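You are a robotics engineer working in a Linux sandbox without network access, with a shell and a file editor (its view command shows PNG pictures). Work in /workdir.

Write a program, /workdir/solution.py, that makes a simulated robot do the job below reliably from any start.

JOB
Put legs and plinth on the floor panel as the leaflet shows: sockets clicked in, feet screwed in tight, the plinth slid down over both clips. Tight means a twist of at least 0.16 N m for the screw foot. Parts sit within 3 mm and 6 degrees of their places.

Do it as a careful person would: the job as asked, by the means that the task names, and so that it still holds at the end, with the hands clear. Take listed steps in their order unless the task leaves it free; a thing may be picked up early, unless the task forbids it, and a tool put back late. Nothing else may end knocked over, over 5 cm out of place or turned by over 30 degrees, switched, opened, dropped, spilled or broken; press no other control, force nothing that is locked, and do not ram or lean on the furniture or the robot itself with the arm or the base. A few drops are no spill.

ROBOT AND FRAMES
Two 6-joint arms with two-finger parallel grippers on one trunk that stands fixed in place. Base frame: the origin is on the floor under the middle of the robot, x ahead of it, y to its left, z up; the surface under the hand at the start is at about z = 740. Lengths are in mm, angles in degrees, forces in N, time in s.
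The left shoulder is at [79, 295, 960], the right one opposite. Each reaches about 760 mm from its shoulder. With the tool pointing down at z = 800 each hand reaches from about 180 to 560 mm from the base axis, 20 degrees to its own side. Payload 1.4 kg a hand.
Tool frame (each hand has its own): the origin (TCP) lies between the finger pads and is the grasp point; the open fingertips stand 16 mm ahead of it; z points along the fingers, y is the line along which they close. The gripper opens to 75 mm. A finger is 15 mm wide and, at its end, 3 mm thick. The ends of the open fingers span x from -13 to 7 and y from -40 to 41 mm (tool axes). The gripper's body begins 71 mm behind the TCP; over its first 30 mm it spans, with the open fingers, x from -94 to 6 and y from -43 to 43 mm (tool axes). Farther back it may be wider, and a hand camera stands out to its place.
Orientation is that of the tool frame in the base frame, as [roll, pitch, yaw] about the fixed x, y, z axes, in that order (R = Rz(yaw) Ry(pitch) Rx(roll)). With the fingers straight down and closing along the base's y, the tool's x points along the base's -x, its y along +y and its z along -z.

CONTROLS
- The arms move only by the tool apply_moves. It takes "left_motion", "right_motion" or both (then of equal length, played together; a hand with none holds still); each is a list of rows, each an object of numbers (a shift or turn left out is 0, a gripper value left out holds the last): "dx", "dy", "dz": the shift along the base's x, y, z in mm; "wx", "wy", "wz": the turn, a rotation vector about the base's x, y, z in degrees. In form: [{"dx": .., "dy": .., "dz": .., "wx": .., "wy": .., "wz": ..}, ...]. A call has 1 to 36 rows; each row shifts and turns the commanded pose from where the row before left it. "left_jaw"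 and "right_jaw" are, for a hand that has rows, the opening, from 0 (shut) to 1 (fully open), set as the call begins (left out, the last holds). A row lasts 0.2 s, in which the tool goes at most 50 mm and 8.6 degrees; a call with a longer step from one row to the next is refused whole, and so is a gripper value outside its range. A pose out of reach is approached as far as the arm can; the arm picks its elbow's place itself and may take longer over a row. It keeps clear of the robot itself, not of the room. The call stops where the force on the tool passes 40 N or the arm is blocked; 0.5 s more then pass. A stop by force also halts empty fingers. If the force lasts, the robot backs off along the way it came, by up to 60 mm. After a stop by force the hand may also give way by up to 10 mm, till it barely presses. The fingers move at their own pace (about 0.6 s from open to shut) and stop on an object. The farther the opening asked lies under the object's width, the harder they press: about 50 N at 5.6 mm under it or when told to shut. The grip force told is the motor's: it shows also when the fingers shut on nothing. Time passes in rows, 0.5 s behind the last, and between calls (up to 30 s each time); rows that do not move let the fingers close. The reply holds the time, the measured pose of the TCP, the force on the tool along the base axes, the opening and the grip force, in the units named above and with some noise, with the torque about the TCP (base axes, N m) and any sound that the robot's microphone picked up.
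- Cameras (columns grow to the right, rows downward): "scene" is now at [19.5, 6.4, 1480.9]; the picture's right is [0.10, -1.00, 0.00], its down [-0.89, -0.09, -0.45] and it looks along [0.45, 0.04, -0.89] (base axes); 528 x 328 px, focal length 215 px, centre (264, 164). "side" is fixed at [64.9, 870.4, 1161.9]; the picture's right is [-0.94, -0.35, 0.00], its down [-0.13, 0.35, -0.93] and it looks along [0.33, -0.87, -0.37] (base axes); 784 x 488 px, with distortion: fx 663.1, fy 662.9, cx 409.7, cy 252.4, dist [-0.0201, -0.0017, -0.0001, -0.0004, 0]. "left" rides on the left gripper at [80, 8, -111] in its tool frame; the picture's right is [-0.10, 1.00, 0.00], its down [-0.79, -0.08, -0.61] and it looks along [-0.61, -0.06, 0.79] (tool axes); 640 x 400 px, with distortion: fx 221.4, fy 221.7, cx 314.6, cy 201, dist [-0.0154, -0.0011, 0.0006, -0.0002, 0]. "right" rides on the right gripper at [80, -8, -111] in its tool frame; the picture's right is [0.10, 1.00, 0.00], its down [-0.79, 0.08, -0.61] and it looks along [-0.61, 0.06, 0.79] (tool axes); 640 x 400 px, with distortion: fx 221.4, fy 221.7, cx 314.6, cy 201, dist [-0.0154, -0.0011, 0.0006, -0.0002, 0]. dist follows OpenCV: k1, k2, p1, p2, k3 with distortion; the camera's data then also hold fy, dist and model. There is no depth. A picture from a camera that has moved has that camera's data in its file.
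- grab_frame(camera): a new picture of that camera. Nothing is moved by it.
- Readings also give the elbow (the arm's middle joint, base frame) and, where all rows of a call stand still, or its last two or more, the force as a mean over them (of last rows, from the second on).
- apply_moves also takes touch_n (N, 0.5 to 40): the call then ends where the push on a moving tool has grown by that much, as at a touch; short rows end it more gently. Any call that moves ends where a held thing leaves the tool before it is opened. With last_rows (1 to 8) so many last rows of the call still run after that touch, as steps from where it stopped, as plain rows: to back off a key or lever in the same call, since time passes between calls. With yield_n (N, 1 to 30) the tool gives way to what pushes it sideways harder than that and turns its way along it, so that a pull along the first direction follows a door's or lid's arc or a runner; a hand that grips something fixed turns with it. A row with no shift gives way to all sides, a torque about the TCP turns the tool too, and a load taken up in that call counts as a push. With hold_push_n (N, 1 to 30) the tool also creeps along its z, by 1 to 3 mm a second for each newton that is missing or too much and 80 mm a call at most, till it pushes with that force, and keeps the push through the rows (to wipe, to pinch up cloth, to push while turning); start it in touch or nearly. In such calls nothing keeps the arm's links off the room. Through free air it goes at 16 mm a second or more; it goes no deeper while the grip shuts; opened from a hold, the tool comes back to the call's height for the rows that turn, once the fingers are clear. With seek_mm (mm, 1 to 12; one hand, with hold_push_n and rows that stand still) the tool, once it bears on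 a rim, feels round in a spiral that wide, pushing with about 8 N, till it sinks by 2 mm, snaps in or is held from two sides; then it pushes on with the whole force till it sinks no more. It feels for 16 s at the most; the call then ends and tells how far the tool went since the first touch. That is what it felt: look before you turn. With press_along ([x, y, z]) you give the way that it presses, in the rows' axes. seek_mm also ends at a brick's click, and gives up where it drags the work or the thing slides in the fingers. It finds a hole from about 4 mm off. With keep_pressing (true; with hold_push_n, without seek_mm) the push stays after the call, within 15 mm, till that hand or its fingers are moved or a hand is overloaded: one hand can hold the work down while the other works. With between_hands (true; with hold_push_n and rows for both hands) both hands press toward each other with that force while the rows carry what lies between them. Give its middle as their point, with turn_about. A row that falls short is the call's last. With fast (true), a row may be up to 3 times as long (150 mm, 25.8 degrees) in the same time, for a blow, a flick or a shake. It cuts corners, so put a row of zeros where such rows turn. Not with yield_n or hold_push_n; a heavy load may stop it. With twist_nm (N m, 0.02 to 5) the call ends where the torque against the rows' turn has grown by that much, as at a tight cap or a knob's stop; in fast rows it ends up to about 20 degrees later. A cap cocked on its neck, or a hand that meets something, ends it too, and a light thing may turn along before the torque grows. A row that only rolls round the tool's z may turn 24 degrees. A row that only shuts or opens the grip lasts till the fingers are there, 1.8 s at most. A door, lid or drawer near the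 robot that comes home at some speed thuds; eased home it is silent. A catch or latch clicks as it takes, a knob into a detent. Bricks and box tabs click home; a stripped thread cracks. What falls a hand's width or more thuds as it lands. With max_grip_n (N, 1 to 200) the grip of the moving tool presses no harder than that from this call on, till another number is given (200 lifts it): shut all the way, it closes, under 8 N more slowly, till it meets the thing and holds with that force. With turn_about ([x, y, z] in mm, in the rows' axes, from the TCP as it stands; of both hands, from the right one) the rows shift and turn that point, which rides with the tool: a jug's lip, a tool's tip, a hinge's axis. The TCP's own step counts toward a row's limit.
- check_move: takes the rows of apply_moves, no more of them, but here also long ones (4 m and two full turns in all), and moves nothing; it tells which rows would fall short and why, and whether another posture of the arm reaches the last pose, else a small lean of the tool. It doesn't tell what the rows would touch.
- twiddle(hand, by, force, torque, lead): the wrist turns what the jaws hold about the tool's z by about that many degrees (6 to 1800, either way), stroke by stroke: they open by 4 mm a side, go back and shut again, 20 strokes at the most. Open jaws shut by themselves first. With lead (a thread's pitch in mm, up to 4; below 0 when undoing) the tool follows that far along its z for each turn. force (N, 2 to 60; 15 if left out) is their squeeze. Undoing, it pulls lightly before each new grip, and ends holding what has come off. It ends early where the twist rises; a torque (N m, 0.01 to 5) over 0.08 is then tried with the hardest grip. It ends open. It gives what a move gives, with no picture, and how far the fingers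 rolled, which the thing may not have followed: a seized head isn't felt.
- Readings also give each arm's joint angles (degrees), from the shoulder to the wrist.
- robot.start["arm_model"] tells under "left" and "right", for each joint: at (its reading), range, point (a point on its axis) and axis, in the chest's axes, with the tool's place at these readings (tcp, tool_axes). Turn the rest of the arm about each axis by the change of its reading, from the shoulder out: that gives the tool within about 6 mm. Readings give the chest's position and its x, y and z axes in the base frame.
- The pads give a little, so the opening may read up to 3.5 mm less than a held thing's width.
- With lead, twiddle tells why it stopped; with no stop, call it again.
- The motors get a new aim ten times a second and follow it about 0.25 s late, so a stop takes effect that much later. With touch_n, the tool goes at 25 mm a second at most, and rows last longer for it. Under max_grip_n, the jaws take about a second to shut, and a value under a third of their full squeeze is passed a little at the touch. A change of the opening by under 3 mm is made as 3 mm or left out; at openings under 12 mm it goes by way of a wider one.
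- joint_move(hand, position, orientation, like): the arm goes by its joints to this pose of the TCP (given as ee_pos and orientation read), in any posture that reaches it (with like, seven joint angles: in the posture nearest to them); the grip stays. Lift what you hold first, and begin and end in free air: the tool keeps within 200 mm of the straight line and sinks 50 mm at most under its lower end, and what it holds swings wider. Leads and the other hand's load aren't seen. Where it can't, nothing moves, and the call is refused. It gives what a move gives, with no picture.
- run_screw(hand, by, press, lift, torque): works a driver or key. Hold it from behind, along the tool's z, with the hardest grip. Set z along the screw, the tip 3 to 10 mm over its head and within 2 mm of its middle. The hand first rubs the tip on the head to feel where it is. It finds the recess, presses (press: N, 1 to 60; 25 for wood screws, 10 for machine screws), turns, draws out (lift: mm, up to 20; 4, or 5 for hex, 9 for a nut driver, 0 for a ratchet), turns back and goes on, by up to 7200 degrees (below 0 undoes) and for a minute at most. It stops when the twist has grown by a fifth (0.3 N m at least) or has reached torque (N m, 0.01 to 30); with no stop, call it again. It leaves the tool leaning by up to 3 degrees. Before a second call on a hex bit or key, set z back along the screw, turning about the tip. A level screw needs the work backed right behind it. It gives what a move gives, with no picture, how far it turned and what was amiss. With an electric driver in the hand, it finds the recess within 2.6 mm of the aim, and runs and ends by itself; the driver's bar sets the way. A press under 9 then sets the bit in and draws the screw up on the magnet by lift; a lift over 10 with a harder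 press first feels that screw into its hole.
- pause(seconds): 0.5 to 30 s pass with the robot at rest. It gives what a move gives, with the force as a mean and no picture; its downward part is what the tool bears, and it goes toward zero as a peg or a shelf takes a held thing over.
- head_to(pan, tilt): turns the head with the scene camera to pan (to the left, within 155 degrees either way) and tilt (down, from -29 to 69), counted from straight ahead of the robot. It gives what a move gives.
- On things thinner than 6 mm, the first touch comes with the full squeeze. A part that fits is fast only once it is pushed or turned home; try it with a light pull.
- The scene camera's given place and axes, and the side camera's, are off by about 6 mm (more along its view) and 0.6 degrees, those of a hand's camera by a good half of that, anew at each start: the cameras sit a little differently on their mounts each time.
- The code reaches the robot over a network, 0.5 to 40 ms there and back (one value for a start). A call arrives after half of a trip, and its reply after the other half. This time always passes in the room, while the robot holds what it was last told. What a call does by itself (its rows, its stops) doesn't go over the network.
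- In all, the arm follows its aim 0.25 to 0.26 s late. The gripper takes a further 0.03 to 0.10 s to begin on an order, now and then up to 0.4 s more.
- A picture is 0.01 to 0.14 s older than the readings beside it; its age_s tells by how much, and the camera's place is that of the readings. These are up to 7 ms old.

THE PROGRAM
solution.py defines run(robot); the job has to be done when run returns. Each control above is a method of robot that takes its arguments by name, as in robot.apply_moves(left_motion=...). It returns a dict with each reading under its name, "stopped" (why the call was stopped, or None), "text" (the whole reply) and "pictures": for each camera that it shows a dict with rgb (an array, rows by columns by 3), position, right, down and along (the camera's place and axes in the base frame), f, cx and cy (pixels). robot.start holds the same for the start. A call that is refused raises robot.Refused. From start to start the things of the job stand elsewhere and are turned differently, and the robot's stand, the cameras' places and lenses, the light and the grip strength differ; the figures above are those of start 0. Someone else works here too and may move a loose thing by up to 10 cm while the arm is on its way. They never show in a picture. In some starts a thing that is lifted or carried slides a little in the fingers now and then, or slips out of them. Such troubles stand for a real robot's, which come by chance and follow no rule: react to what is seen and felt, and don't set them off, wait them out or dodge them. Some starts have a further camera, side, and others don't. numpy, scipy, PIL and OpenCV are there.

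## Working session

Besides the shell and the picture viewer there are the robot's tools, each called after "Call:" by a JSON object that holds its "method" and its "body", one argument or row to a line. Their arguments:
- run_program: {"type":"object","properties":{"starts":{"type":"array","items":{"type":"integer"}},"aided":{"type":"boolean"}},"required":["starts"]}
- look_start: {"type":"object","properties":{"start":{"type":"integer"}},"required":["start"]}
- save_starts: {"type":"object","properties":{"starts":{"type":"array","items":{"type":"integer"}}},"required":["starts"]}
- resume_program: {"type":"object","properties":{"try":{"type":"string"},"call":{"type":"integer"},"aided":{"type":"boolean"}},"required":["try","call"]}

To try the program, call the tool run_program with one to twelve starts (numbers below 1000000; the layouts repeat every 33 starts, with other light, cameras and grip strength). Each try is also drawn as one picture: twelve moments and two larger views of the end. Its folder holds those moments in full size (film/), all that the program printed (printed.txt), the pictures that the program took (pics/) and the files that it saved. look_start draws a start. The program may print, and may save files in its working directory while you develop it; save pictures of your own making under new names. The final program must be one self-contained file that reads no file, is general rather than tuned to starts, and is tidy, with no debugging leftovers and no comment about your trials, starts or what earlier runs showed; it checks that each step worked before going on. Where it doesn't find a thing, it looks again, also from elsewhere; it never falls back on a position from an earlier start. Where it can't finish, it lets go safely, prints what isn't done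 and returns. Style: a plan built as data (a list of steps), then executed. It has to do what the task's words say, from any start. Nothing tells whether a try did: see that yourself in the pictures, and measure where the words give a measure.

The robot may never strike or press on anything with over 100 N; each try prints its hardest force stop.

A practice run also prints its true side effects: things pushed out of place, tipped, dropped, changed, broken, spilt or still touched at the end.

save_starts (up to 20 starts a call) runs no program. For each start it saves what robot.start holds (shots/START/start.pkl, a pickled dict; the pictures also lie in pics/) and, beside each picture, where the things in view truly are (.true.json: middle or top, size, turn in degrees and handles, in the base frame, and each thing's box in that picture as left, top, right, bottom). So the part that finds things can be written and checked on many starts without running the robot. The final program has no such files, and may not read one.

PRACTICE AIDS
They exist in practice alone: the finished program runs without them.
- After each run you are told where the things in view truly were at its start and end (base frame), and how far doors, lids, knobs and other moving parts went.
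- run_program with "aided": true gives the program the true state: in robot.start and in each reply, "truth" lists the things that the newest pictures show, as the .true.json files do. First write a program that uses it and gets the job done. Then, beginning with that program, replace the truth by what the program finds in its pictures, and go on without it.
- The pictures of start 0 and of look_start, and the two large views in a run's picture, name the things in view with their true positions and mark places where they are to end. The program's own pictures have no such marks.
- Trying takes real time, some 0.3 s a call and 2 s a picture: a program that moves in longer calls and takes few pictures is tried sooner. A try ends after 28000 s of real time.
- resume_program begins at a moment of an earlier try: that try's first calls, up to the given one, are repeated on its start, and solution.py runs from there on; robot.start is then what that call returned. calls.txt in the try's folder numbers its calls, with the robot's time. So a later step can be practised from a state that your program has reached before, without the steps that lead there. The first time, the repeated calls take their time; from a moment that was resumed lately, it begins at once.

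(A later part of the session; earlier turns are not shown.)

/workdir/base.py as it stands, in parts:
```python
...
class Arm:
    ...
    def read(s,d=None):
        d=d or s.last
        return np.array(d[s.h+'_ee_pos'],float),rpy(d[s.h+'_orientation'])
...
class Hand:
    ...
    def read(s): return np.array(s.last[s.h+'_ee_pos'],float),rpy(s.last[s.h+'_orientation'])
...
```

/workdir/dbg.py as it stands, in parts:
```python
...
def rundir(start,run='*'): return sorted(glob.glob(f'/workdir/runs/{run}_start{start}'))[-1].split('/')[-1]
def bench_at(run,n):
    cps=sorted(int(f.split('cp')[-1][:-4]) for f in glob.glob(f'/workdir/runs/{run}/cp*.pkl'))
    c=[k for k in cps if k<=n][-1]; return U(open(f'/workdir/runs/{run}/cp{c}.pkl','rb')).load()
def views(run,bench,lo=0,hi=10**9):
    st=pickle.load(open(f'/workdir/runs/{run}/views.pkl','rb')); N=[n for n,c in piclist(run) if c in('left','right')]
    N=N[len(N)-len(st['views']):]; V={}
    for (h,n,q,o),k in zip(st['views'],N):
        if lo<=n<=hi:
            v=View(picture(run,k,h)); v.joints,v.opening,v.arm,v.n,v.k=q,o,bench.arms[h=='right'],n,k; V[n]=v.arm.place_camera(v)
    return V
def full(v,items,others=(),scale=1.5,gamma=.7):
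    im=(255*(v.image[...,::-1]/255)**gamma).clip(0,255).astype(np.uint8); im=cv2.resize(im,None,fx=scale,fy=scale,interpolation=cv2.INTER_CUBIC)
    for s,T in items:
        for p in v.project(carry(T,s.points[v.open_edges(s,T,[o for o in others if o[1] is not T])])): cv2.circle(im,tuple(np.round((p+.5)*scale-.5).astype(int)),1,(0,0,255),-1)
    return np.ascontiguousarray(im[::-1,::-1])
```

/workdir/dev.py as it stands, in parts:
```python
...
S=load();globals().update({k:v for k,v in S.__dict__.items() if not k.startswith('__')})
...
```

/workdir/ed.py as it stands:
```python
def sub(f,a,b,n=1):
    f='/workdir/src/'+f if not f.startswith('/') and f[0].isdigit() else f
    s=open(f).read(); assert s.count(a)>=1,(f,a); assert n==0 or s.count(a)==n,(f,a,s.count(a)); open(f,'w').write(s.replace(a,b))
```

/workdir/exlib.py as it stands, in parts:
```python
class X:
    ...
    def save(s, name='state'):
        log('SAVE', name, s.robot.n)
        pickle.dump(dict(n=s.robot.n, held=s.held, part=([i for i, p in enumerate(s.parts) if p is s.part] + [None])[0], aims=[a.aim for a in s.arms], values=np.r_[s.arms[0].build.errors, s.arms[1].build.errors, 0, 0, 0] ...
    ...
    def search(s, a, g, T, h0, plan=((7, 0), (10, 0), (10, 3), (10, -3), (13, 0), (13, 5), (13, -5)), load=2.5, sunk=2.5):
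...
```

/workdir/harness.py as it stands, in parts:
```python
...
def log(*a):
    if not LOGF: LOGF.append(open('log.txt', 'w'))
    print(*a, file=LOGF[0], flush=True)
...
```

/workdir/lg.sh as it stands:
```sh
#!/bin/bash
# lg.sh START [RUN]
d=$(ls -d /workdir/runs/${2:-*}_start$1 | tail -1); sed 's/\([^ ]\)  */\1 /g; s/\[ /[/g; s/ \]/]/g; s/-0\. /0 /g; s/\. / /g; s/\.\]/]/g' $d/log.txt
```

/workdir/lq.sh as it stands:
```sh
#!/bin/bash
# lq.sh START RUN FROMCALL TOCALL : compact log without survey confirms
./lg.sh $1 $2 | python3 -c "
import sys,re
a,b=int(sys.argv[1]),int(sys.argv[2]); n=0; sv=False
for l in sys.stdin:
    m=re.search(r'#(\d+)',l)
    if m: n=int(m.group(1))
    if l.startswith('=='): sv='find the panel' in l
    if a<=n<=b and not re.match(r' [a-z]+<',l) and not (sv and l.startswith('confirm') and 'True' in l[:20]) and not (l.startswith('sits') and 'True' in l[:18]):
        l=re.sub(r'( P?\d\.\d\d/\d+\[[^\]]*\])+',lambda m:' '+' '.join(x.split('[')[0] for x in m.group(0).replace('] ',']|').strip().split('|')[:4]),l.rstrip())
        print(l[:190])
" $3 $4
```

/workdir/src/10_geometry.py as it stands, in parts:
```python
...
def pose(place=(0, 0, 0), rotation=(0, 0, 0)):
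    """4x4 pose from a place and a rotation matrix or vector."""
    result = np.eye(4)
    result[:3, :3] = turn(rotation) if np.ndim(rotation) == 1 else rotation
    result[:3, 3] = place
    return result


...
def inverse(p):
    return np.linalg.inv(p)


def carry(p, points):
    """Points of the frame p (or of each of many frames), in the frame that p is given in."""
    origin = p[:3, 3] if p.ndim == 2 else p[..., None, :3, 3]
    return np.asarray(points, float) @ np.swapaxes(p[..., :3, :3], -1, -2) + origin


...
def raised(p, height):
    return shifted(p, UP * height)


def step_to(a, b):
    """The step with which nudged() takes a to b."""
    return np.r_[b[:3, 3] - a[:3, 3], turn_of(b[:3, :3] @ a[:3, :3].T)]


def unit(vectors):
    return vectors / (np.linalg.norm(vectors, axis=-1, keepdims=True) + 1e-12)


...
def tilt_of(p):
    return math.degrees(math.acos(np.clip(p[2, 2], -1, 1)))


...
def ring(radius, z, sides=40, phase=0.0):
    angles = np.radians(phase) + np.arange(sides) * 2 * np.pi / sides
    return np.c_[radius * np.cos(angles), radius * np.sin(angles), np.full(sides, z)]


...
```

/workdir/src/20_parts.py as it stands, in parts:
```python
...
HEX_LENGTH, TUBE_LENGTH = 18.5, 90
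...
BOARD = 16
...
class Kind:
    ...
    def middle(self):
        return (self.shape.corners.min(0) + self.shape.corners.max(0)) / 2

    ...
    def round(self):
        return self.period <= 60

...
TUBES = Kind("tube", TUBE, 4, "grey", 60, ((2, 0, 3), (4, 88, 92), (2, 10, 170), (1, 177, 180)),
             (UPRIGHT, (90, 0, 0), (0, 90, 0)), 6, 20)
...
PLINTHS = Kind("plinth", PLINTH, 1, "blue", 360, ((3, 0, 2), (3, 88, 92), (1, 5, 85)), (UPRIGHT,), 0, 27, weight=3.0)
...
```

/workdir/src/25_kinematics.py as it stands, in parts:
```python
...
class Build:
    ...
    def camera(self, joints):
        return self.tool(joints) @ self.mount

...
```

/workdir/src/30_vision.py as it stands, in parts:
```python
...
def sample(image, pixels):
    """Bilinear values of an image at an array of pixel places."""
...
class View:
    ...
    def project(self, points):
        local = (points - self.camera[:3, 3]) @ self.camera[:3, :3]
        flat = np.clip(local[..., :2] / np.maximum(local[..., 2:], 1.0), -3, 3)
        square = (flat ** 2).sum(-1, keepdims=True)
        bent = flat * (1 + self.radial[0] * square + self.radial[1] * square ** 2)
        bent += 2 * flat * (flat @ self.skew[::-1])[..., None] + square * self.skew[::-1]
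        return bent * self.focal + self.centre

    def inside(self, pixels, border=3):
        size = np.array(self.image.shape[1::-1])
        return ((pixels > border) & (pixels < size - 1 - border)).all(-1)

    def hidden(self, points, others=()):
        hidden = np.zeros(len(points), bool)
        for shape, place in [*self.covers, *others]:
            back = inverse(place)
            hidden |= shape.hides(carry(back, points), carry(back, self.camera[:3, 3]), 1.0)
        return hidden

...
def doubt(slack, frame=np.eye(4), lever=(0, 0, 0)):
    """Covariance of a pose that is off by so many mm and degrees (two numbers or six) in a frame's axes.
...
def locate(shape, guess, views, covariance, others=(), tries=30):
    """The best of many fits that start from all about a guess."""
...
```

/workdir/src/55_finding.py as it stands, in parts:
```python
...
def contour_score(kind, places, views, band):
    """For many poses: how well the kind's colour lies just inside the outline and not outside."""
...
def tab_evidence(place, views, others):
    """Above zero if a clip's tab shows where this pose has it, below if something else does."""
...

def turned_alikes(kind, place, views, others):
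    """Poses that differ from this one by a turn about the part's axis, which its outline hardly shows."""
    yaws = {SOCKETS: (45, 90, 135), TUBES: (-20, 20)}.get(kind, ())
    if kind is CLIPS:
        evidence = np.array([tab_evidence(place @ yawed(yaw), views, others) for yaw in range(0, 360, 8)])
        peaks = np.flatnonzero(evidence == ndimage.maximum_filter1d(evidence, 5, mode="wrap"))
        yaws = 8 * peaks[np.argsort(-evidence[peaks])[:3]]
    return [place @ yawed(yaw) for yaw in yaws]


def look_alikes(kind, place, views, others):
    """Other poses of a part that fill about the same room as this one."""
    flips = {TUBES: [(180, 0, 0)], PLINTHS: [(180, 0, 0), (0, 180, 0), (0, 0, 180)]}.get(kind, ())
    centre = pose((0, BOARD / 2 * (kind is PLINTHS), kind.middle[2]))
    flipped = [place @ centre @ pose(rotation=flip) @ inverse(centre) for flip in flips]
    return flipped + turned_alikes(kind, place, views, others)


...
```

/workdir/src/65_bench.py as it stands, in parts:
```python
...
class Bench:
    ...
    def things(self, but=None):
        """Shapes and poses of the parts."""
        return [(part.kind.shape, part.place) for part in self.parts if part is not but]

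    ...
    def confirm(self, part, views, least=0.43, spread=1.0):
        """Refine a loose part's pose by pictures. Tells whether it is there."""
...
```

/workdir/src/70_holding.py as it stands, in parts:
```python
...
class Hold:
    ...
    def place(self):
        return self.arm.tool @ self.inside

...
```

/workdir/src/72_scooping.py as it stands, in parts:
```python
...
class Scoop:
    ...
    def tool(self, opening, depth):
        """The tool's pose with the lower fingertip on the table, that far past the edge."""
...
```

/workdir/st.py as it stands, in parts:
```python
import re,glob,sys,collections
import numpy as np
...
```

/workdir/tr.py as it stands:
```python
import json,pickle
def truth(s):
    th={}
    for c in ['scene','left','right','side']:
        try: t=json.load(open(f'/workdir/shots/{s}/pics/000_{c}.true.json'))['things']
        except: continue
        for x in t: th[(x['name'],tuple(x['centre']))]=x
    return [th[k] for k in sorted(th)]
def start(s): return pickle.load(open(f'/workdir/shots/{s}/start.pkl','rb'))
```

```bash
cd /workdir && cat > t21.py <<'E'
from dbg import *
run=rundir(3,'042'); b=bench_at(run,466); V=views(run,b,466,525)
print(list(V))
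p=[x for x in b.loose if x.kind is S.PLINTHS][0]
v0=V[468]; b.confirm(p,[v0]); 
v=V[475]
pl=S.raised(p.place, 35)
ims=[full(v0,[(S.PLINTH,p.place)],scale=1.2), full(v,[(S.PLINTH,pl)],scale=1.2)]
cv2.imwrite('v/a.png',np.concatenate(ims,0))
for d in (10,5,0,-5,-10,-15,-20,-25):
    f=S.locate(S.PLINTH,S.raised(pl,d),[v],S.doubt(0.7*np.array((3,3,3,1,2,1)),v.tool),b.things(p),3); print(d, round(f.support,2), round(f.seen), S.step_to(pl,f.place).round(1))
E
python3 t21.py
```

```text
[466, 468, 475, 477, 486, 489, 497, 499, 509, 512, 520, 522]
10 0.18 9 [ 0.2  0.1 10.  -0.   0.1 -0. ]
5 0.21 10 [ 0.3 -0.8  5.   0.2  0.3  0.2]
0 0.29 69 [-0.7  2.5  1.1 -0.8  1.4 -0.8]
-5 0.25 12 [-1.5 -0.7 -2.7  0.3  1.5  0.2]
-10 0.14 45 [  0.1   0.5 -10.1  -0.1   0.    0.2]
-15 0.15 47 [ -1.9  -0.9 -13.9   0.3   1.9   0.1]
-20 0.4 95 [ -1.1   2.  -17.2  -1.4   1.3  -0.1]
-25 0.19 50 [ -0.3  -1.2 -23.6   0.2   1.4  -0. ]
```

View /workdir/v/a.png

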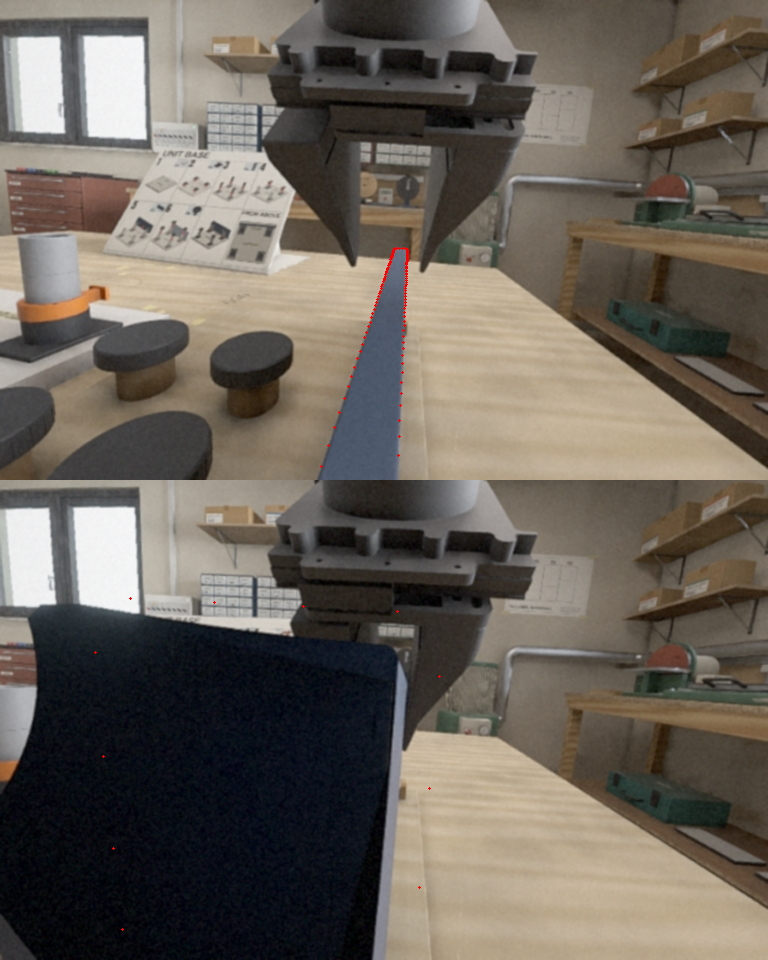

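```bash
cd /workdir && for d in runs/03[3-9]_* runs/042_*; do python3 - $d <<'E'
import sys,re
L=open(sys.argv[1]+'/log.txt').read().split('\n')
pl=False; n=0
for i,l in enumerate(L):
    if 'confirm' in l: pl='plinth' in l; c=l
    if l.strip().startswith('take'): t=l
    if l.strip().startswith('scoop_up'): t='scoop tool []'
    if l.strip().startswith('lift_off') and pl and 'TRUE' in l and 'TRUE' in c and n<4:
        n+=1
        f=lambda s: [int(float(x)) for x in re.search(r'TRUE d\[([^\]]*)\]',s).group(1).split()]
        print(sys.argv[1][5:], re.sub(' +',' ',t[t.index('tool'):]), [a-b for a,b in zip(f(l),f(c))], ' '.join(re.findall(r'\d\.\d\d/\d+',l)))
E
done 2>&1 | cut -c1-130
```

```text
Traceback (most recent call last):
  File "<stdin>", line 2, in <module>
FileNotFoundError: [Errno 2] No such file or directory: 'runs/033_start9/log.txt'
Traceback (most recent call last):
  File "<stdin>", line 2, in <module>
FileNotFoundError: [Errno 2] No such file or directory: 'runs/034_start11/log.txt'
036_start11 tool [] [-5, -3, 2] 0.24/81 0.02/62 0.38/53 0.45/100
036_start20 tool [] [0, -1, 2] 0.19/74 0.05/62 0.36/48 0.58/95
037_start10 tool [ 1. -20. 0.] [-1, 2, 0] 0.81/98 0.53/104 0.54/111 0.55/113
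037_start13 tool [ -0. -20. 0.] [0, 0, 0] 0.63/69 0.40/73 0.40/75 0.36/72
037_start13 tool [ -8. -7. -96.] (7s) [0, -1, 0] 0.74/56 0.63/108 0.45/67 0.36/67
037_start20 tool [] [3, -7, 5] 0.39/66 0.06/52 0.56/87 0.58/89
037_start20 tool [ -1. -45. 6.] (7s) [-2, 0, -22] 0.53/81 0.61/87 0.65/88 0.64/91
037_start7 tool [ 30. 27. -93.] (7s) [1, 0, 1] 0.63/207 0.33/219 0.28/212 0.30/211
037_start9 tool [ 1. -46. -1.] [0, 0, 2] 0.49/84 0.45/88 0.45/92 0.45/96
038_start16 tool [ 24. 24. -88.] [0, 0, 1] 0.69/195 0.36/214 0.35/221 0.10/215
038_start16 tool [ 12. -11. 93.] [0, -1, 1] 0.79/48 0.38/50 0.54/83 0.29/56
038_start21 tool [ 30. 24. -102.] (9s) [1, 1, 1] 0.66/194 0.33/220 0.31/212 0.31/212
038_start21 tool [ 12. -12. 90.] [1, -2, 0] 0.59/58 0.48/61 0.28/59 0.27/60
038_start4 tool [ 24. 24. -86.] [0, 1, 0] 0.60/196 0.31/211 0.30/212 0.28/218
038_start4 tool [ 5. -2. 120.] [3, -3, 1] 0.71/68 0.62/71 0.43/78 0.29/56
038_start7 tool [ 26. 23. -94.] [2, 1, 1] 0.65/205 0.33/213 0.32/213 0.32/212
038_start7 tool [ 10. -6. 120.] [1, -1, 0] 0.80/40 0.51/43 0.34/50 0.32/55
039_start10 tool [ 1. -20. 0.] [-1, 2, 0] 0.79/53 0.54/106 0.55/110 0.54/113
039_start10 tool [ 1. -14. 4.] [-1, 2, -1] 0.74/48 0.53/103 0.54/105 0.35/62
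039_start19 tool [ 1. -35. -0.] [-1, 2, 0] 0.53/79 0.49/87 0.50/91 0.50/93
039_start30 tool [ -7. -25. -31.] [-1, 0, 4] 0.78/51 0.53/53 0.39/58 0.36/57
039_start30 tool [ -2. -30. -2.] [1, 2, 2] 0.89/56 0.66/49 0.34/59 0.32/59
039_start6 tool [ 0. -30. 0.] [1, 0, 4] 0.66/77 0.33/47 0.50/89 0.53/85
042_start1 tool [ 1. -20. -0.] [0, -1, 0] 0.79/81 0.52/84 0.54/87 0.47/91
042_start1 tool [-25. -30. -78.] [1, 0, 4] 0.86/83 0.62/90 0.61/96 0.61/100
042_start3 tool [ -0. -45. 0.] [0, 1, -24] 0.57/85 0.58/88 0.42/47 0.57/93
042_start3 tool [-15. -7. -92.] [6, 0, 5] 0.76/40 0.34/43 0.34/48 0.34/53
042_start3 tool [ 0. -45. -3.] [0, -2, -14] 0.40/86 0.46/87 0.45/89 0.34/49
042_start3 tool [-14. -10. -92.] (7s) [2, -1, 3] 0.75/43 0.64/93 0.51/83 0.30/58
042_start43 tool [ -0. -15. 0.] [1, 0, 0] 0.71/83 0.67/83 0.48/88 0.48/92
042_start50 tool [ -0. -46. -0.] [-1, 1, 2] 0.29/46 0.23/50 0.19/54 0.14/57
042_start7 tool [ 26. 23. -94.] [1, 2, 1] 0.63/203 0.33/220 0.31/213 0.31/213
042_start7 tool [ 10. -6. 120.] [1, -1, 1] 0.78/38 0.48/41 0.36/48 0.34/53
042_start7 tool [ -3. -45. -6.] [-1, 1, 1] 0.24/4 0.17/45 0.14/48 0.22/57
```

```bash
cd /workdir && ./lq.sh 53 042 0 9999 | awk '/== put in clip 2/{c++} c==1' | cut -c1-170 | head -40; sed -n '/^def likeliest/,/^def find_parts/p' src/55_finding.py | tail -n +9 | head -20
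```

```text
== put in clip 2 #450 t=902.6 real=1535
put_in( clip 2 ) #450
 plan_move #450 Move(18.9 right w42 at goal [20 -41 50] <[518.4 -56 784] y-87 t0> last)
 plan_move #450 Move(18.9 right w42 at goal [20 -41 50] <[518.4 -56 784] y-87 t0> last)
 choose_part #450 clip<[699.1 -211.8 740.9] y-128 t5> Move(18.9 right w42 at goal [20 -41 50] <[518.4 -56 784] y-87 t0> last)
 confirm #453 True clip<[702.3 -209.9 740.5] y-129 t1> 0.61/146 0.63/147 0.54/135 0.55/132 TRUE d[1 -3 1] y51 t0
 take #457 o40.3 e[0.9 0 0.5 0 0 0] tool [3 -44 11]
 lift_off #459 0.13/158 0.57/103 0.59/108 0.61/109 TRUE d[0 -1 -4] y51 t0
 plan_move #459 Move(6.4 right w42 at goal [18 -54 33] <[518.4 -56 784] y-87 t0> last)
 sight #461 0.69/115 0.70/117 0.71/116 P0.61/390 e[0.5 -0.1 84.2 0.5 -0.1 0.2] F[1.1 0.1 -0.8]
 sight #463 0.24/139 0.26/153 0.30/143 P0.62/394 e[1.9 0.4 80.3 0.5 -0.4 0.2] F[0.4 0.6 0.7]
 sight #467 0.28/98 0.20/98 0.17/101 P0.60/406 e[-2.6 -1.2 63.3 0 0.7 -0.3] F[0.5 0.4 2.9]
 stir #470 5 e[6.6 5.3 14.3 1.6 -2.1 0.1] F[-2.2 -0.9 5.7] (12s)
 stir #471 8 e[6.4 5.4 13.1 1.3 -1.9 -0.2] F[-4.2 -1.7 7.2] (12s)
 stir #472 8 e[5.8 5.1 12.9 1.3 -2 -0.2] F[-2.7 -1.5 9.3] (14s)
   !! #473 stopped in row 16 (right hand): the arm was blocked; the commanded pose is now the measured one None
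SETBACK the right arm was stopped: stopped in row 16 (right hand): the arm was blocked; the commanded pose is now the measured one
== find the panel and the parts #473 t=954.3 real=1643
free_hands( ) #473
confirm #519 False clip<[520.3 -51 844.7] y-87 t2> 0.18/570 0.20/485 0.18/535 0.18/576 TRUE d[-2 5 61] y60 t1
confirm #519 False clip<[520.8 -54.8 850] y-87 t0> 0.16/614 0.20/593 0.19/491 0.19/607 TRUE d[-1 2 66] y60 t1
survey #519 panel <[434.8 45.2 758] y-87 t0> missing [('clip', 1)]
      foot<[367 -173.4 746.9] y156 t1>
      foot<[452.5 -173.9 748.7] y124 t1>
      foot<[366.4 -260.4 747] y-19 t1>
      foot<[452.5 -261.6 748.8] y-22 t2>
      plinth<[544.1 -416.9 748] y-1 t90> (78s)
            value += rail_evidence(fit.place, views, others) - 0.1 * (fit.place[2, 2] < -0.5) + 0.03 * outward
        return value + (0.5 * tab_evidence(fit.place, views, others) if kind is CLIPS else 0)

    return max(fits, key=merit)


def fit_near(kind, spot, views, others):
    """The best fit of a part of the kind about a spot, and its merit by edges and colour."""
    views = best_views(kind, views, spot, others)
    size = np.ptp(kind.shape.corners, axis=0).max()
    random = np.random.default_rng(0)
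    places = resting_poses(kind, spot, 1200)
    for level, keep in enumerate((40, 20, 10, 6)):
        scores = contour_score(kind, places, views, size / 12 * 0.75 ** level + 1)
        scores -= np.clip(np.abs(lowest(kind, places) - TRAY_Z) - 11, 0, None) / 40
        places = places[np.argsort(-scores)[:keep]]
        if scores.max() < 0.2:
            return places[0], 0.0
        if keep > 6:
            steps = random.normal(0, np.repeat([size / 16 + 1, 700 / size], 3) * 0.55 ** level, (400, 6))
```

```bash
cd /workdir && sed 's/  */ /g' runs/042_start53/trace.txt | awk '$1>=458 && $1<=483' | cut -c1-170; ./lq.sh 53 042 0 449 | grep -i "tube 4\|tube 3\|clip 1\|SETB\|!!" | cut -c1-150; ./lg.sh 53 042 | grep "^sits #519" | cut -c1-200
```

```text
458 922.5 r 8 [698.8, -210.0, 791.3] F [-0.4, 0.8, -1.4] T [0.03, 0.01, 0.03] o 40.3 
460 927.2 r 15 [513.3, -60.5, 888.4] F [1.1, 0.1, -0.8] T [0.0, -0.01, 0.0] o 40.3 
462 929.9 r 6 [514.6, -60.0, 884.3] F [0.4, 0.6, 0.7] T [0.02, 0.0, -0.03] o 40.3 
464 931.5 r 1 [512.3, -60.3, 879.4] F [0.6, 0.1, 1.3] T [-0.01, 0.06, 0.03] o 40.3 
465 932.2 r 1 [512.2, -59.5, 876.9] F [-2.3, -1.5, 0.8] T [0.02, -0.01, 0.01] o 40.3 
466 934.1 r 7 [509.8, -61.6, 866.8] F [0.5, 0.4, 2.9] T [0.01, -0.01, -0.04] o 40.3 
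468 936.7 r 7 [513.1, -58.4, 863.4] F [-0.5, -0.9, 3.8] T [0.02, 0.01, -0.02] o 40.3 
469 938.9 r 8 [514.6, -56.7, 863.1] F [-2.6, -0.9, 5.9] T [0.03, 0.03, -0.07] o 40.3 
470 942.6 r 16 [515.7, -57.2, 863.4] F [-2.2, -0.9, 5.7] T [0.06, -0.06, -0.03] o 40.3 
471 946.3 r 16 [515.6, -57.0, 862.6] F [-4.2, -1.7, 7.2] T [0.05, 0.02, -0.01] o 40.3 
472 950.0 r 16 [514.9, -57.3, 861.5] F [-2.7, -1.5, 9.3] T [0.11, -0.05, -0.03] o 40.3 
473 954.3 r 16 [517.6, -55.5, 866.4] F [-1.3, -0.7, 0.7] T [0.03, -0.04, 0.01] o 40.3 stopped in row 16 (right hand): the arm was blocked; the commanded pose is now the m
474 955.0 r 1 [516.4, -56.0, 864.6] F [-0.8, -0.3, 0.0] T [0.02, -0.03, 0.01] o 40.3 
475 955.8 r 1 [514.7, -57.2, 862.1] F [0.0, 0.1, 0.5] T [0.0, -0.02, 0.02] o 40.3 
476 956.5 r 1 [514.4, -57.2, 862.0] F [1.2, -0.7, 0.8] T [0.02, -0.01, 0.03] o 40.3 
477 957.2 r 1 [514.4, -57.2, 861.9] F [-0.6, -0.3, 1.0] T [0.01, -0.03, 0.02] o 40.3 
478 958.1 r 1 {'right_jaw': 0.83} [511.2, -58.4, 858.4] F [0.3, -0.5, 0.5] T [0.01, -0.03, -0.01] o 62.1 
479 960.3 r 8 [490.1, -75.0, 902.8] F [0.5, 1.3, -0.7] T [0.02, 0.0, -0.01] o 62.1 
480 965.7 r 21 {'right_jaw': 1.0} [272.4, -429.0, 950.2] F [-0.1, -0.8, 0.4] T [0.01, 0.01, -0.02] o 74.9 
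482 971.4 l 22 {'left_jaw': 1.0} [327.1, 256.9, 949.0] F [-0.2, 0.2, -0.2] T [-0.01, -0.01, 0.02] o 74.9 
   !! #84 None snap
   !! #131 None snap
   !! #162 None snap
   !! #211 None snap
== put in tube 3 #303 t=597.1 real=1002
put_in( tube 3 ) #303
 sits #329 True tube 3 P0.66/638 0.75/95 TRUE d[0 -2 1] y-87 t0
== put in tube 4 #329 t=644.1 real=1106
put_in( tube 4 ) #329
 sits #355 True tube 4 P0.64/315 0.39/87 TRUE d[3 -8 -21] y-59 t179
== put in clip 1 #355 t=707.1 real=1224
put_in( clip 1 ) #355
sits #519 True clip 1 0.61/261[-1 -1 1 0 0 -1] 0.60/263[0 0 0 0 0 -6] TRUE d[0 -2 0] y94 t0
sits #519 True tube 4 0.45/411[-3 5 1 -1 0 -1] TRUE d[2 -8 -21] y-59 t179
sits #519 True tube 3 0.62/442[0 0 0 0 0 0] TRUE d[0 -1 0] y-87 t0
sits #519 True tube 2 0.49/253[0 1 0 -1 1 0] TRUE d[-2 -3 0] y-146 t1
```

```bash
cd /workdir && cat > t21.py <<'E'
from dbg import *
run=rundir(53,'042'); b=bench_at(run,450); V=views(run,b,440,490)
print(list(V))
ks=[k for k in V if k in (449,450,459,461,463,467)]+[k for k in V if k>473][:2]
ims=[full(V[k],[],scale=0.8) for k in ks[-6:]]
print(ks[-6:])
cv2.imwrite('v/a.png',np.concatenate([np.concatenate(ims[i:i+2],1) for i in (0,2,4)],0))
E
python3 t21.py
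```

```text
[444, 450, 453, 459, 461, 463, 467, 483, 485, 487, 490]
[459, 461, 463, 467, 483, 485]
```

View /workdir/v/a.png

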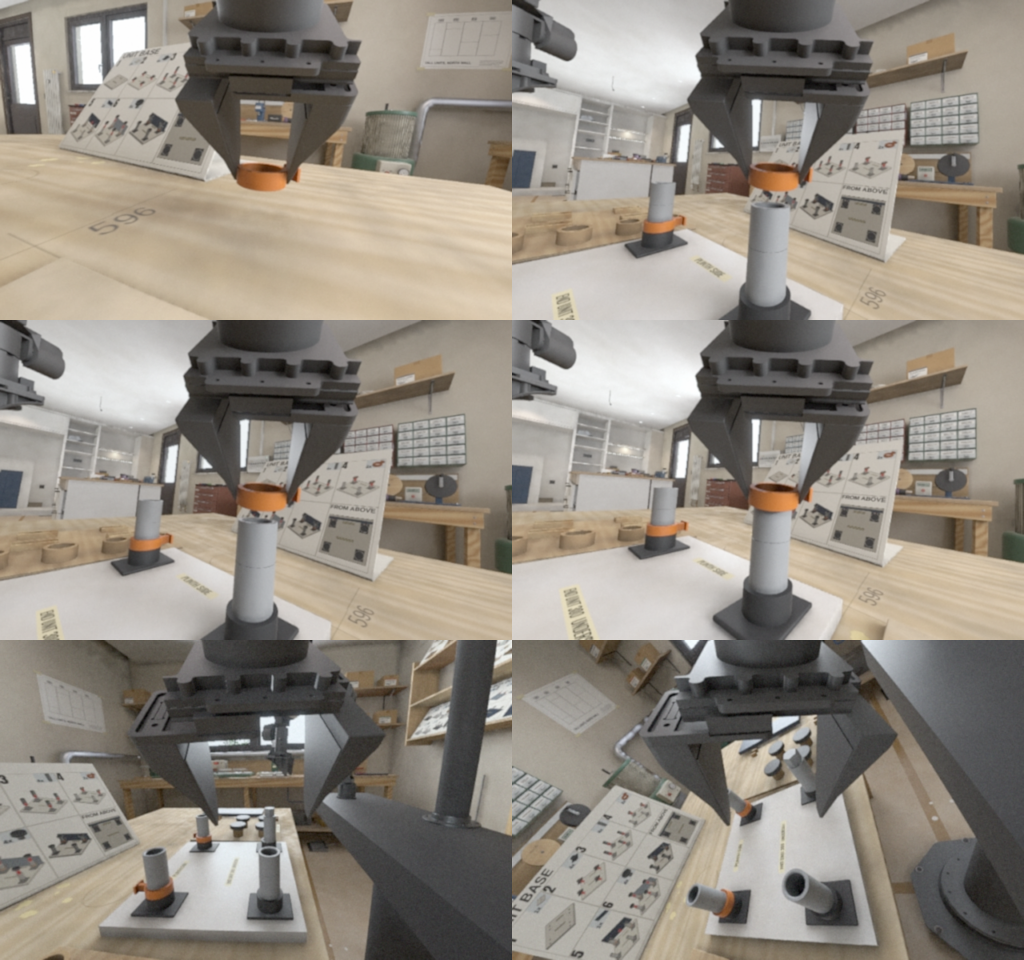

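```bash
cd /workdir && ./lg.sh 53 042 | awk '/== put in tube 4/{c++} /== put in clip 1/{c++} c==1' | cut -c1-215; ./lg.sh 53 042 | grep -m1 -A16 "^survey" | grep tube; ./lg.sh 53 042 | grep "confirm.*tube" | cut -c1-60,150-260 | head -20
```

```text
== put in tube 4 #329 t=644.1 real=1106
put_in( tube 4 ) #329
 plan_move #329 Move(13.6 left w33 at goal [-27 45 59] <[337.7 -66.4 764] y153 t0> last)
 plan_move #329 Move(13.6 left w33 at goal [-27 45 59] <[337.7 -66.4 764] y153 t0> last)
 choose_part #329 tube<[770.6 290.4 755.5] y92 t89> Move(13.6 left w33 at goal [-27 45 59] <[337.7 -66.4 764] y153 t0> last)
 confirm #331 True tube<[770.2 290.8 756.4] y92 t89> 0.44/142[0 0 1 1 0 0] 0.32/139[0 0 2 14 2 -1] 0.43/144[0 0 0 0 0 0] 0.43/144[0 0 0 -7 0 0] TRUE d[18 -2 1] y-88 t90
 take #335 o31.5 e[-0.5 0.5 -1.9 0.2 0.1 -0.2] tool [2 -39 1]
 lift_off #337 0.35/142[0 0 0 0 0 0] 0.35/117[-3 5 -23 -1 12 5] 0.31/135[2 -3 4 1 0 -1] 0.25/128[1 -4 -2 2 6 -2] TRUE d[17 -2 0] y-88 t90
 plan_move #337 Move(3.5 left w33 at goal [-30 47 56] <[337.7 -66.4 764] y153 t0> last)
 sight #339 0.37/147[0 0 3 0 0 0] 0.35/130[0 -2 4 -2 0 -1] 0.31/111[-1 -4 1 -4 2 -1] P0.59/277[0 -1 -2 -1 0 0] e[0.2 2 41.2 1.5 -0.4 0] F[0.3 -0.2 -0.2]
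 sight #341 0.33/148[0 0 1 0 0 1] 0.35/128[0 -2 3 -3 0 -1] 0.30/113[-1 -4 1 -5 2 -1] P0.58/303[1 1 -2 -1 0 0] e[-2.6 1.5 27.1 0.6 -0.3 -0.4] F[-0.5 -0.1 -0.2]
 sight #345 0.37/139[0 0 0 0 0 0] 0.32/122[0 -2 0 -2 0 0] 0.26/100[-2 -4 0 -4 2 0] P0.63/321[1 1 -1 -1 0 0] e[-4.2 6.1 7.2 1.9 0.1 0.3] F[0.3 0.6 2]
 stir #347 5 e[0.4 -3.3 8.3 -1.7 0.9 0] F[0.3 0.9 5.6] (13s)
 stir #348 8 e[2.1 -1.9 7.8 -1.9 0.9 0.5] F[2.2 1.5 4.7] (14s)
 stir #349 8 e[1.4 -1.7 6.8 -1.9 0.5 0.3] F[1.9 0.3 9.5] (15s)
 stir #350 5 e[1.3 -1 5.5 -1.1 0.9 0.4] F[1.9 -0.9 11.8] (14s)
 work_down #350 False e[1.3 -1 4.5 -1.1 0.9 0.4] F[1.9 -0.9 11.8] (63s)
 sits #355 True tube 4 P0.64/315[0 -1 -1 -1 0 0] 0.39/87[-3 3 0 -2 0 0] TRUE d[3 -8 -21] y-59 t179
      tube<[316.8 480.1 746.7] y150 t0>
      tube<[425.4 268.5 748.8] y-54 t1>
      tube<[497.9 268.5 748.5] y161 t1>
      tube<[770.6 290.4 755.5] y92 t89> (228s)
 confirm #222 True tube<[317.1 481.1 747.2] y149 t1> 0.59/14RUE d[3 0 -2] y151 t0
 confirm #275 True tube<[421.9 271.1 749.9] y-54 t2> 0.51/16UE d[-1 -1 -0] y-90 t0
 confirm #305 True tube<[497.8 269.9 749.3] y163 t1> 0.54/13E d[1 -2 -1] y-90 t0
 confirm #331 True tube<[770.2 290.8 756.4] y92 t89> 0.44/14d[18 -2 1] y-88 t90
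```

```bash
cd /workdir && cat > t21.py <<'E'
from dbg import *
run=rundir(53,'042'); b=bench_at(run,329); V=views(run,b,329,356)
print(list(V))
p=[x for x in b.loose if x.kind is S.TUBES][0]
def crop(v,items,pt,r=70,s=3.6):
    im=full(v,items,scale=s); h,w=im.shape[:2]; c=(v.project(np.array(pt,float))+.5)*s; c=np.array([w,h])-c
    return cv2.getRectSubPix(im,(int(2*r*s/1.0),int(2*r*s/1.0)),tuple(c))
ims=[crop(V[331],[(S.TUBE,p.place)],(715,290,756)), crop(V[337],[],(715,290,790)), crop(V[345],[],(340,-64,815)), crop(V[355],[],(340,-64,815))]
cv2.imwrite('v/a.png',np.concatenate([np.concatenate(ims[i:i+2],1) for i in (0,2)],0))
for z in (45,54.25):
  c=S.pose((0,0,z)); g=p.place@c@S.pose(rotation=(180,0,0))@S.inverse(c)
  f=S.locate(S.TUBE,g,[V[331]],S.doubt((4,4,2.5,3,3,20),g),b.things(p),8); print(z,f.support,f.seen,f.place[:3,3], S.contour_score(S.TUBES,f.place[None],[V[331]],2.5))
f=S.locate(S.TUBE,p.place,[V[331]],S.doubt((4,4,2.5,3,3,20),p.place),b.things(p),8); print(z,f.support,f.seen,f.place[:3,3], S.contour_score(S.TUBES,f.place[None],[V[331]],2.5))
E
python3 t21.py; sed -n '/^def fit_near/,$p' src/55_finding.py | tail -n +15
```

```text
[329, 331, 337, 339, 341, 345, 355]
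45 0.301322101791527 130.36162077415042 [680.67 288.35 758.61] [0.46]
54.25 0.4648403066071187 157.65609230333195 [662.07 288.17 757.48] [0.59]
54.25 0.4363902823975865 142.18232754101322 [770.19 290.77 756.42] [0.56]
            centred = places[np.arange(400) % keep] @ pose(kind.middle)
            places = np.r_[places, nudged(centred, steps) @ pose(-kind.middle)]

    def merit(fit):
        return fit.support + contour_score(kind, fit.place[None], views, 3)[0] + 0.12 * (kind is PLINTHS)

    def fitted(starts, reaches):
        return [fit_edges(kind.shape, start, views, (8, 12), reaches, others) for start in starts]

    best = max(fitted(places, (5, 4, 3, 3)), key=merit)
    if kind is PLINTHS:
        best = max(fitted([best.place @ pose((x, 0, 0)) for x in range(-48, 49, 8)], (4, 3, 2)), key=merit)
    best = likeliest(kind, fitted([best.place, *look_alikes(kind, best.place, views, others)], (4, 3, 3)), views, others)
    best, = fitted([best.place], (3, 2, 2))
    return best.place, merit(best)


def overlap(kind, place, obstacles):
    """The share of a part's edges that would lie inside other things."""
    points = carry(place, kind.shape.points[::4])
    return np.mean(gaps(points[:, None], obstacles) < 0.5)


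def find_parts(wanted, views, panel, leaflet, known):
    """(merit, part) for loose parts apart from the known things, at most so many of each kind as wanted says."""
    known = [(LEAFLET, leaflet), *known]
    found, sure, lacking = [], list(known), dict(wanted)
    for colour in ("dark", "blue", "orange", "grey"):
        kinds = [kind for kind in wanted if kind.colour == colour]
        spots = colour_peaks(colour, views, leaflet) if kinds else ()
        unexplained = (spot for spot in spots if gaps(spot[None, None], sure)[0] > 3)
        for spot in itertools.islice(unexplained, 2 * sum(wanted[kind] for kind in kinds) + 4):
            fits = [(kind, *fit_near(kind, spot, views, [(PANEL, panel), *sure])) for kind in kinds]
            found += [(merit, Part(kind, place)) for kind, place, merit in fits]
            kind, place, merit = max(fits, key=lambda fit: fit[2])
            if merit > 1.05:
                sure.append((kind.shape, place))
                lacking[kind] -= 1
            if all(lacking[kind] <= 0 for kind in kinds):
                break
    chosen = []
    for merit, part in sorted(found, key=lambda entry: -entry[0]):
        taken = [*known, *((other.kind.shape, other.place) for _, other in chosen)]
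        needed = sum(other.kind is part.kind for _, other in chosen) < wanted[part.kind]
        if merit > 0.45 and needed and overlap(part.kind, part.place, taken) < 0.1:
            chosen.append((merit, part))
    return chosen
```

View /workdir/v/a.png

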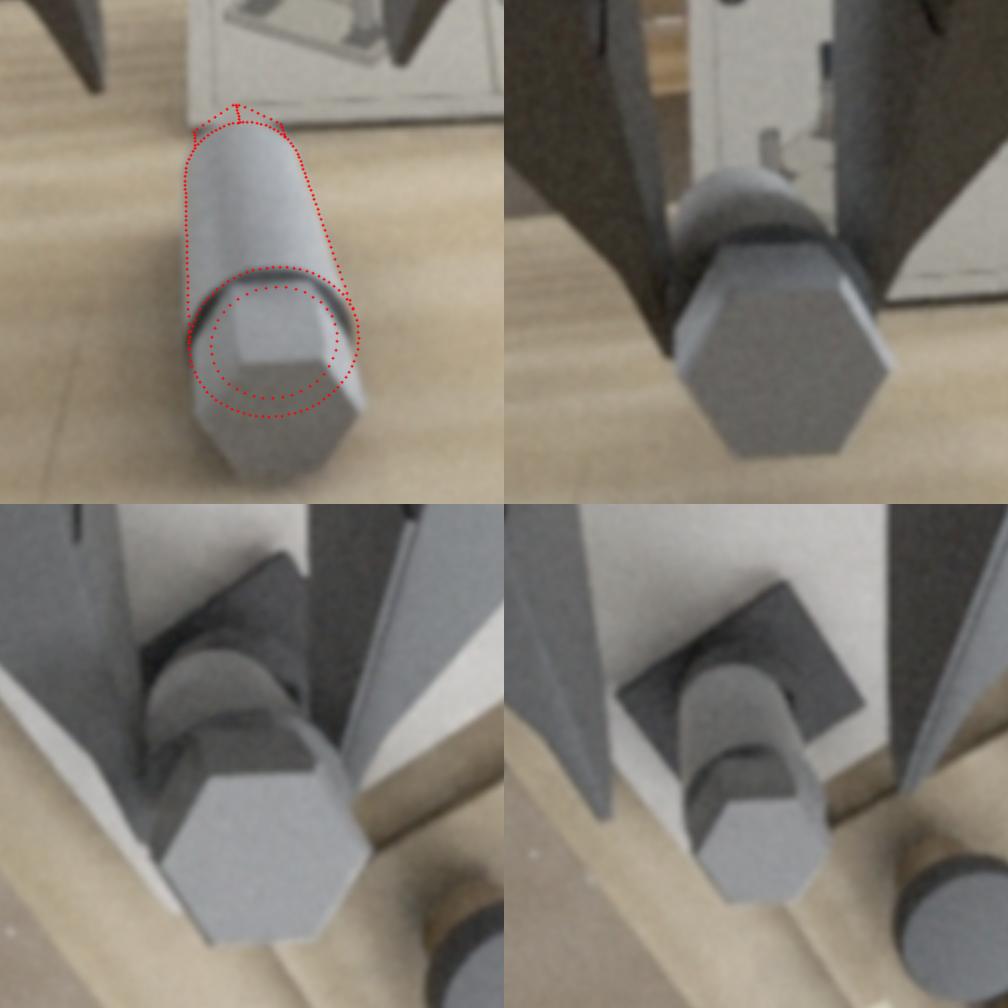

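```bash
cd /workdir && cat pe.py | head -40; cat > t22.py <<'E'
from dbg import *
import re
R=[]
for d in sorted(glob.glob('runs/03[5-9]_*')+glob.glob('runs/042_*')):
    run=d.split('/')[-1]
    if not os.path.exists(d+'/views.pkl'): continue
    cps=sorted(int(f.split('cp')[-1][:-4]) for f in glob.glob(d+'/cp*.pkl'))
    if len(cps)<2 or cps[0]!=0: continue
    try: b=bench_at(run,cps[1]); V=views(run,b,0,cps[1])
    except Exception as e: continue
    for p in b.loose:
        if p.kind is not S.TUBES: continue
        pl=p.place
        if run=='042_start53' and S.tilt_of(pl)>60: c=S.pose((0,0,54.25)); pl=pl@c@S.pose(rotation=(180,0,0))@S.inverse(c)
        for v in V.values():
            for z,sg in ((90,1),(0,-1)):
                pts=S.carry(pl,S.ring(6,z,6)); e=v.camera[:3,3]-pts.mean(0); fr=sg*pl[:3,2]@S.unit(e)
                px=v.project(pts)
                if fr>0.15 and v.inside(px).all() and not v.hidden(pts,b.things(p)).any() and pts[:,2].mean()>750:
                    val=np.log((S.sample(v.image,px)[:,1].mean()+8)/(v.arm.white[1]+8))
                    rim=np.log((np.median(S.sample(v.image,v.project(S.carry(pl,S.ring(14.4 if sg>0 else 11,z,12))))[:,1])+8)/(v.arm.white[1]+8))
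                    R.append((sg,S.tilt_of(pl),fr,np.linalg.norm(e),val,rim))
R=np.array(R); np.save('bore.npy',R)
for sg in (1,-1):
  for t in ((0,45),(45,135),(135,181)):
    for f in ((.15,.35),(.35,.6),(.6,1)):
      m=(R[:,0]==sg)&(R[:,1]>=t[0])&(R[:,1]<t[1])&(R[:,2]>=f[0])&(R[:,2]<f[1])&(R[:,3]<400)
      if m.sum(): print(sg,t,f,m.sum(),np.percentile(R[m,4],(3,25,50,75,97)).round(2),np.percentile(R[m,4]-R[m,5],(3,25,50,75,97)).round(2))
E
python3 - <<'E'
import numpy as np; np.set_printoptions(precision=2)
exec(open('/workdir/t22.py').read().replace("import re","import re; np.set_printoptions(precision=2)"))
E
```

```text
import os; os.environ['OMP_NUM_THREADS']='1'; os.environ['OPENBLAS_NUM_THREADS']='1'
from dbg import *
import tr,multiprocessing as mp
cv2.setNumThreads(1)
DS={int(d.split('start')[1]):d.split('/')[-1] for p in('024','025','026') for d in glob.glob(f'/workdir/runs/{p}_start*') if int(d.split('start')[1])<33}
def data(s):
    run=DS[s]; cps=sorted(int(f.split('cp')[-1][:-4]) for f in glob.glob(f'/workdir/runs/{run}/cp*.pkl'))
    b=bench_at(run,cps[1]); V=list(views(run,b,0,cps[1]).values())[:28]; b.loose=[]
    b.leaflet=find_leaflet(View(picture(run,[n for n,c in piclist(run) if c=='scene'][0],'scene')),b.panel)
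    T=tr.truth(s); off=b.panel[:3,3]-[*[t for t in T if 'panel' in t['name']][0]['centre'][:2],758]
    return b,V,[t for t in T if 'panel' not in t['name']],off
def compare(s,found,T,off):
    out=[];used=set()
    for merit,fit in found:
        kind=fit.kind
        m=carry(fit.place,kind.middle)-off; c=[(np.linalg.norm(m-t['centre']),k) for k,t in enumerate(T) if t['name'].endswith(kind.name)]
        d,k=min(c); t=T[k]; tl=tilt_of(fit.place); dy=wrapped(heading(fit.place[:,0])-t['yaw']-180*(kind in(CLIPS,PLINTHS)),360 if kind in(CLIPS,PLINTHS) else 180) if not kind.round and t['tilt']<50 else 0
        if d<25: used.add(k)
        bad=d>7.5 or abs(tl-t['tilt'])>7 or abs(dy)>9
        out.append((bad,f"{'FALSE' if d>=25 else 'BAD' if bad else 'ok'} {kind.name} {m.round()} d{(m-t['centre']).round()} tilt {tl:.0f}/{t['tilt']} dy{dy:.0f} m{merit:.2f}",merit))
    out+=[(True,f"MISSED {t['name']} {t['centre']} t{t['tilt']}",9) for k,t in enumerate(T) if k not in used]
    return out
def one(s):
    t=time.time(); b,V,T,off=data(s)
    found=find_parts(b.missing(),V,b.panel,b.leaflet,[]); o=compare(s,found,T,off)
    pickle.dump([(f.kind.name,f.place,m) for m,f in found],open(f'v/found{s}.pkl','wb'))
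    return f'{s} ({time.time()-t:.0f}s) weak {np.array(sorted(m for bad,_,m in o if not bad and m<.97))}'+''.join('\n   '+x for bad,x,_ in o if bad)
if __name__=='__main__':
    for r in mp.Pool(2).imap(one,[int(a) for a in sys.argv[1:]] or sorted(DS)): print(r,flush=True)
1 (0, 45) (0.15, 0.35) 3 [-1.19 -0.93 -0.62 -0.57 -0.52] [-0.51 -0.28 -0.01 -0.    0.  ]
1 (0, 45) (0.35, 0.6) 167 [-2.14 -1.91 -1.76 -1.57 -1.2 ] [-1.66 -1.45 -1.31 -1.11 -0.63]
1 (0, 45) (0.6, 1) 537 [-2.25 -2.04 -1.9  -1.75 -1.35] [-1.76 -1.58 -1.46 -1.3  -0.92]
1 (45, 135) (0.15, 0.35) 16 [-1.04 -0.93 -0.68 -0.56 -0.42] [-0.73 -0.46 -0.33 -0.25 -0.09]
1 (45, 135) (0.35, 0.6) 7 [-1.6  -1.2  -1.12 -1.02 -0.68] [-1.23 -0.77 -0.68 -0.64 -0.37]
1 (45, 135) (0.6, 1) 4 [-1.63 -1.57 -1.36 -1.15 -1.1 ] [-1.42 -1.38 -1.14 -0.89 -0.81]
-1 (45, 135) (0.15, 0.35) 12 [-1.14 -0.95 -0.89 -0.83 -0.78] [-0.14 -0.11 -0.05 -0.03  0.16]
-1 (45, 135) (0.35, 0.6) 14 [-1.2  -1.1  -1.07 -1.02 -0.93] [-0.29 -0.12 -0.07 -0.03  0.01]
-1 (45, 135) (0.6, 1) 20 [-1.22 -1.13 -1.09 -1.06 -0.95] [-0.16 -0.08 -0.03 -0.    0.02]
```

```bash
cd /workdir && python3 - <<'E'
from ed import sub
sub('55_finding.py', '''def turned_alikes(''', '''def bore_evidence(place, views, others):
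    """Above zero if a tube's dark bore shows where this pose has it, below if its closed end does."""
    bore, rim = carry(place, ring(6, TUBE_LENGTH, 6)), carry(place, ring(14.4, TUBE_LENGTH, 12))
    total, weight = 0.0, 0.3
    for view in views:
        frontal = unit(view.camera[:3, 3] - bore.mean(0)) @ place[:3, 2]
        if frontal > 0.35 and view.inside(view.project(rim)).all() and not view.hidden(bore, others).any():
            inner, outer = (np.median(sample(view.image, view.project(points))[:, 1]) + 8 for points in (bore, rim))
            total, weight = total + frontal * min(math.log(outer / inner) - 0.4, 0.4), weight + frontal
    return total / weight


def turned_alikes(''')
sub('55_finding.py', '''    flips = {TUBES: [(180, 0, 0)], PLINTHS: [(180, 0, 0), (0, 180, 0), (0, 0, 180)]}.get(kind, ())
    centre = pose((0, BOARD / 2 * (kind is PLINTHS), kind.middle[2]))
    flipped = [place @ centre @ pose(rotation=flip) @ inverse(centre) for flip in flips]
''', '''    flips = {TUBES: [((0, 0, (TUBE_LENGTH + end) / 2), (180, 0, 0)) for end in (0, HEX_LENGTH)],
             PLINTHS: [((0, BOARD / 2, 50), flip) for flip in 180 * np.eye(3)]}.get(kind, ())
    flipped = [place @ pose(centre, flip) @ inverse(pose(centre)) for centre, flip in flips]
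''')
E
sed -n '/^def likeliest/,/^def fit_near/p' src/55_finding.py
cat > t21.py <<'E'
from dbg import *
run=rundir(53,'042'); b=bench_at(run,450); V=views(run,b,450,470)
p=[x for x in b.loose if x.kind is S.CLIPS][0]; b.confirm(p,[V[453]])
v=V[459]; pl=S.raised(p.place,35); inside=S.inverse(v.tool)@pl
def crop(v,items,pt,r=40,s=6):
    im=full(v,items,scale=s); h,w=im.shape[:2]; c=(v.project(np.array(pt,float))+.5)*s; c=np.array([w,h])-c
    return cv2.getRectSubPix(im,(int(2*r*s/1.0),int(1.5*r*s/1.0)),tuple(c))
ims=[]
for k in (459,461,467):
    v=V[k]; pl=v.tool@inside; row=[]
    for d in (6,0,-6,-12):
        g=S.raised(pl,d); f=S.locate(S.CLIP,g,[v],S.doubt(0.7*np.array((3, 1.5, 3, 2, 7, 6)),v.tool,g[:3,3]-S.carry(v.tool,(0,0,8))),b.things(p),3)
        print(k,d,round(f.support,2),round(f.seen),S.step_to(pl,f.place).round(1),'contour',S.contour_score(S.CLIPS,f.place[None],[v],2.5).round(2),'tab',round(S.tab_evidence(f.place,[v],b.things(p)),2))
        if d in (0,-6): row.append(crop(v,[(S.CLIP,f.place)],pl[:3,3]))
    ims.append(np.concatenate(row,1))
cv2.imwrite('v/a.png',np.concatenate(ims,0))
E
python3 -c "
import numpy as np
exec(open('t21.py').read().replace('run=rundir','np.set_printoptions(precision=2); run=rundir'))"
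```

```text
def likeliest(kind, fits, views, others, favour=0.0):
    """The best of some fits of look-alikes, with a favour to the first."""
    usual = max(30, *(fit.seen for fit in fits))

    def merit(fit):
        value = fit.evidence(usual) + favour * (fit is fits[0])
        if kind is PLINTHS:
            outward = np.sign(fit.place[1, 3]) * fit.place[1, 2]  # the way that it is likely to have fallen
            value += rail_evidence(fit.place, views, others) - 0.1 * (fit.place[2, 2] < -0.5) + 0.03 * outward
        return value + (0.5 * tab_evidence(fit.place, views, others) if kind is CLIPS else 0)

    return max(fits, key=merit)


def fit_near(kind, spot, views, others):
459 6 0.46 99 [-1.4 -0.2  2.3 -1.3  9.9 -0.6] contour [0.42] tab 0.0
459 0 0.56 106 [-0.1  0.9 -0.6  0.3  1.1  0.3] contour [0.61] tab 0.0
459 -6 0.25 117 [-1.3 -0.4 -6.6 -3.1  5.2  2.2] contour [0.19] tab -0.02
459 -12 0.23 140 [  2.4   1.  -11.7   2.   -7.5  -0.5] contour [0.15] tab -0.02
461 6 0.4 96 [-0.4 -0.4  2.5 -9.7  5.   2.7] contour [0.32] tab 0.0
461 0 0.57 107 [-0.2  1.2 -0.5 -0.2  0.7  0.4] contour [0.6] tab 0.0
461 -6 0.33 135 [ 1.7  1.2 -9.7  3.5 -9.5  2.4] contour [0.15] tab 0.0
461 -12 0.3 138 [  1.9   1.1 -10.8   3.6  -6.4   0.2] contour [0.15] tab -0.03
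467 6 0.25 96 [-0.2 -0.   4.2 -3.1  2.5  0.6] contour [0.09] tab 0.0
467 0 0.6 108 [-0.2  1.3 -0.7 -0.1  0.8  0.3] contour [0.6] tab 0.0
467 -6 0.63 116 [-2.4 -1.8 -4.4 -7.3 10.1 -0.2] contour [0.31] tab -0.04
467 -12 0.25 138 [  2.3   2.8 -10.2   5.7  -7.9   0.5] contour [0.13] tab -0.02
```

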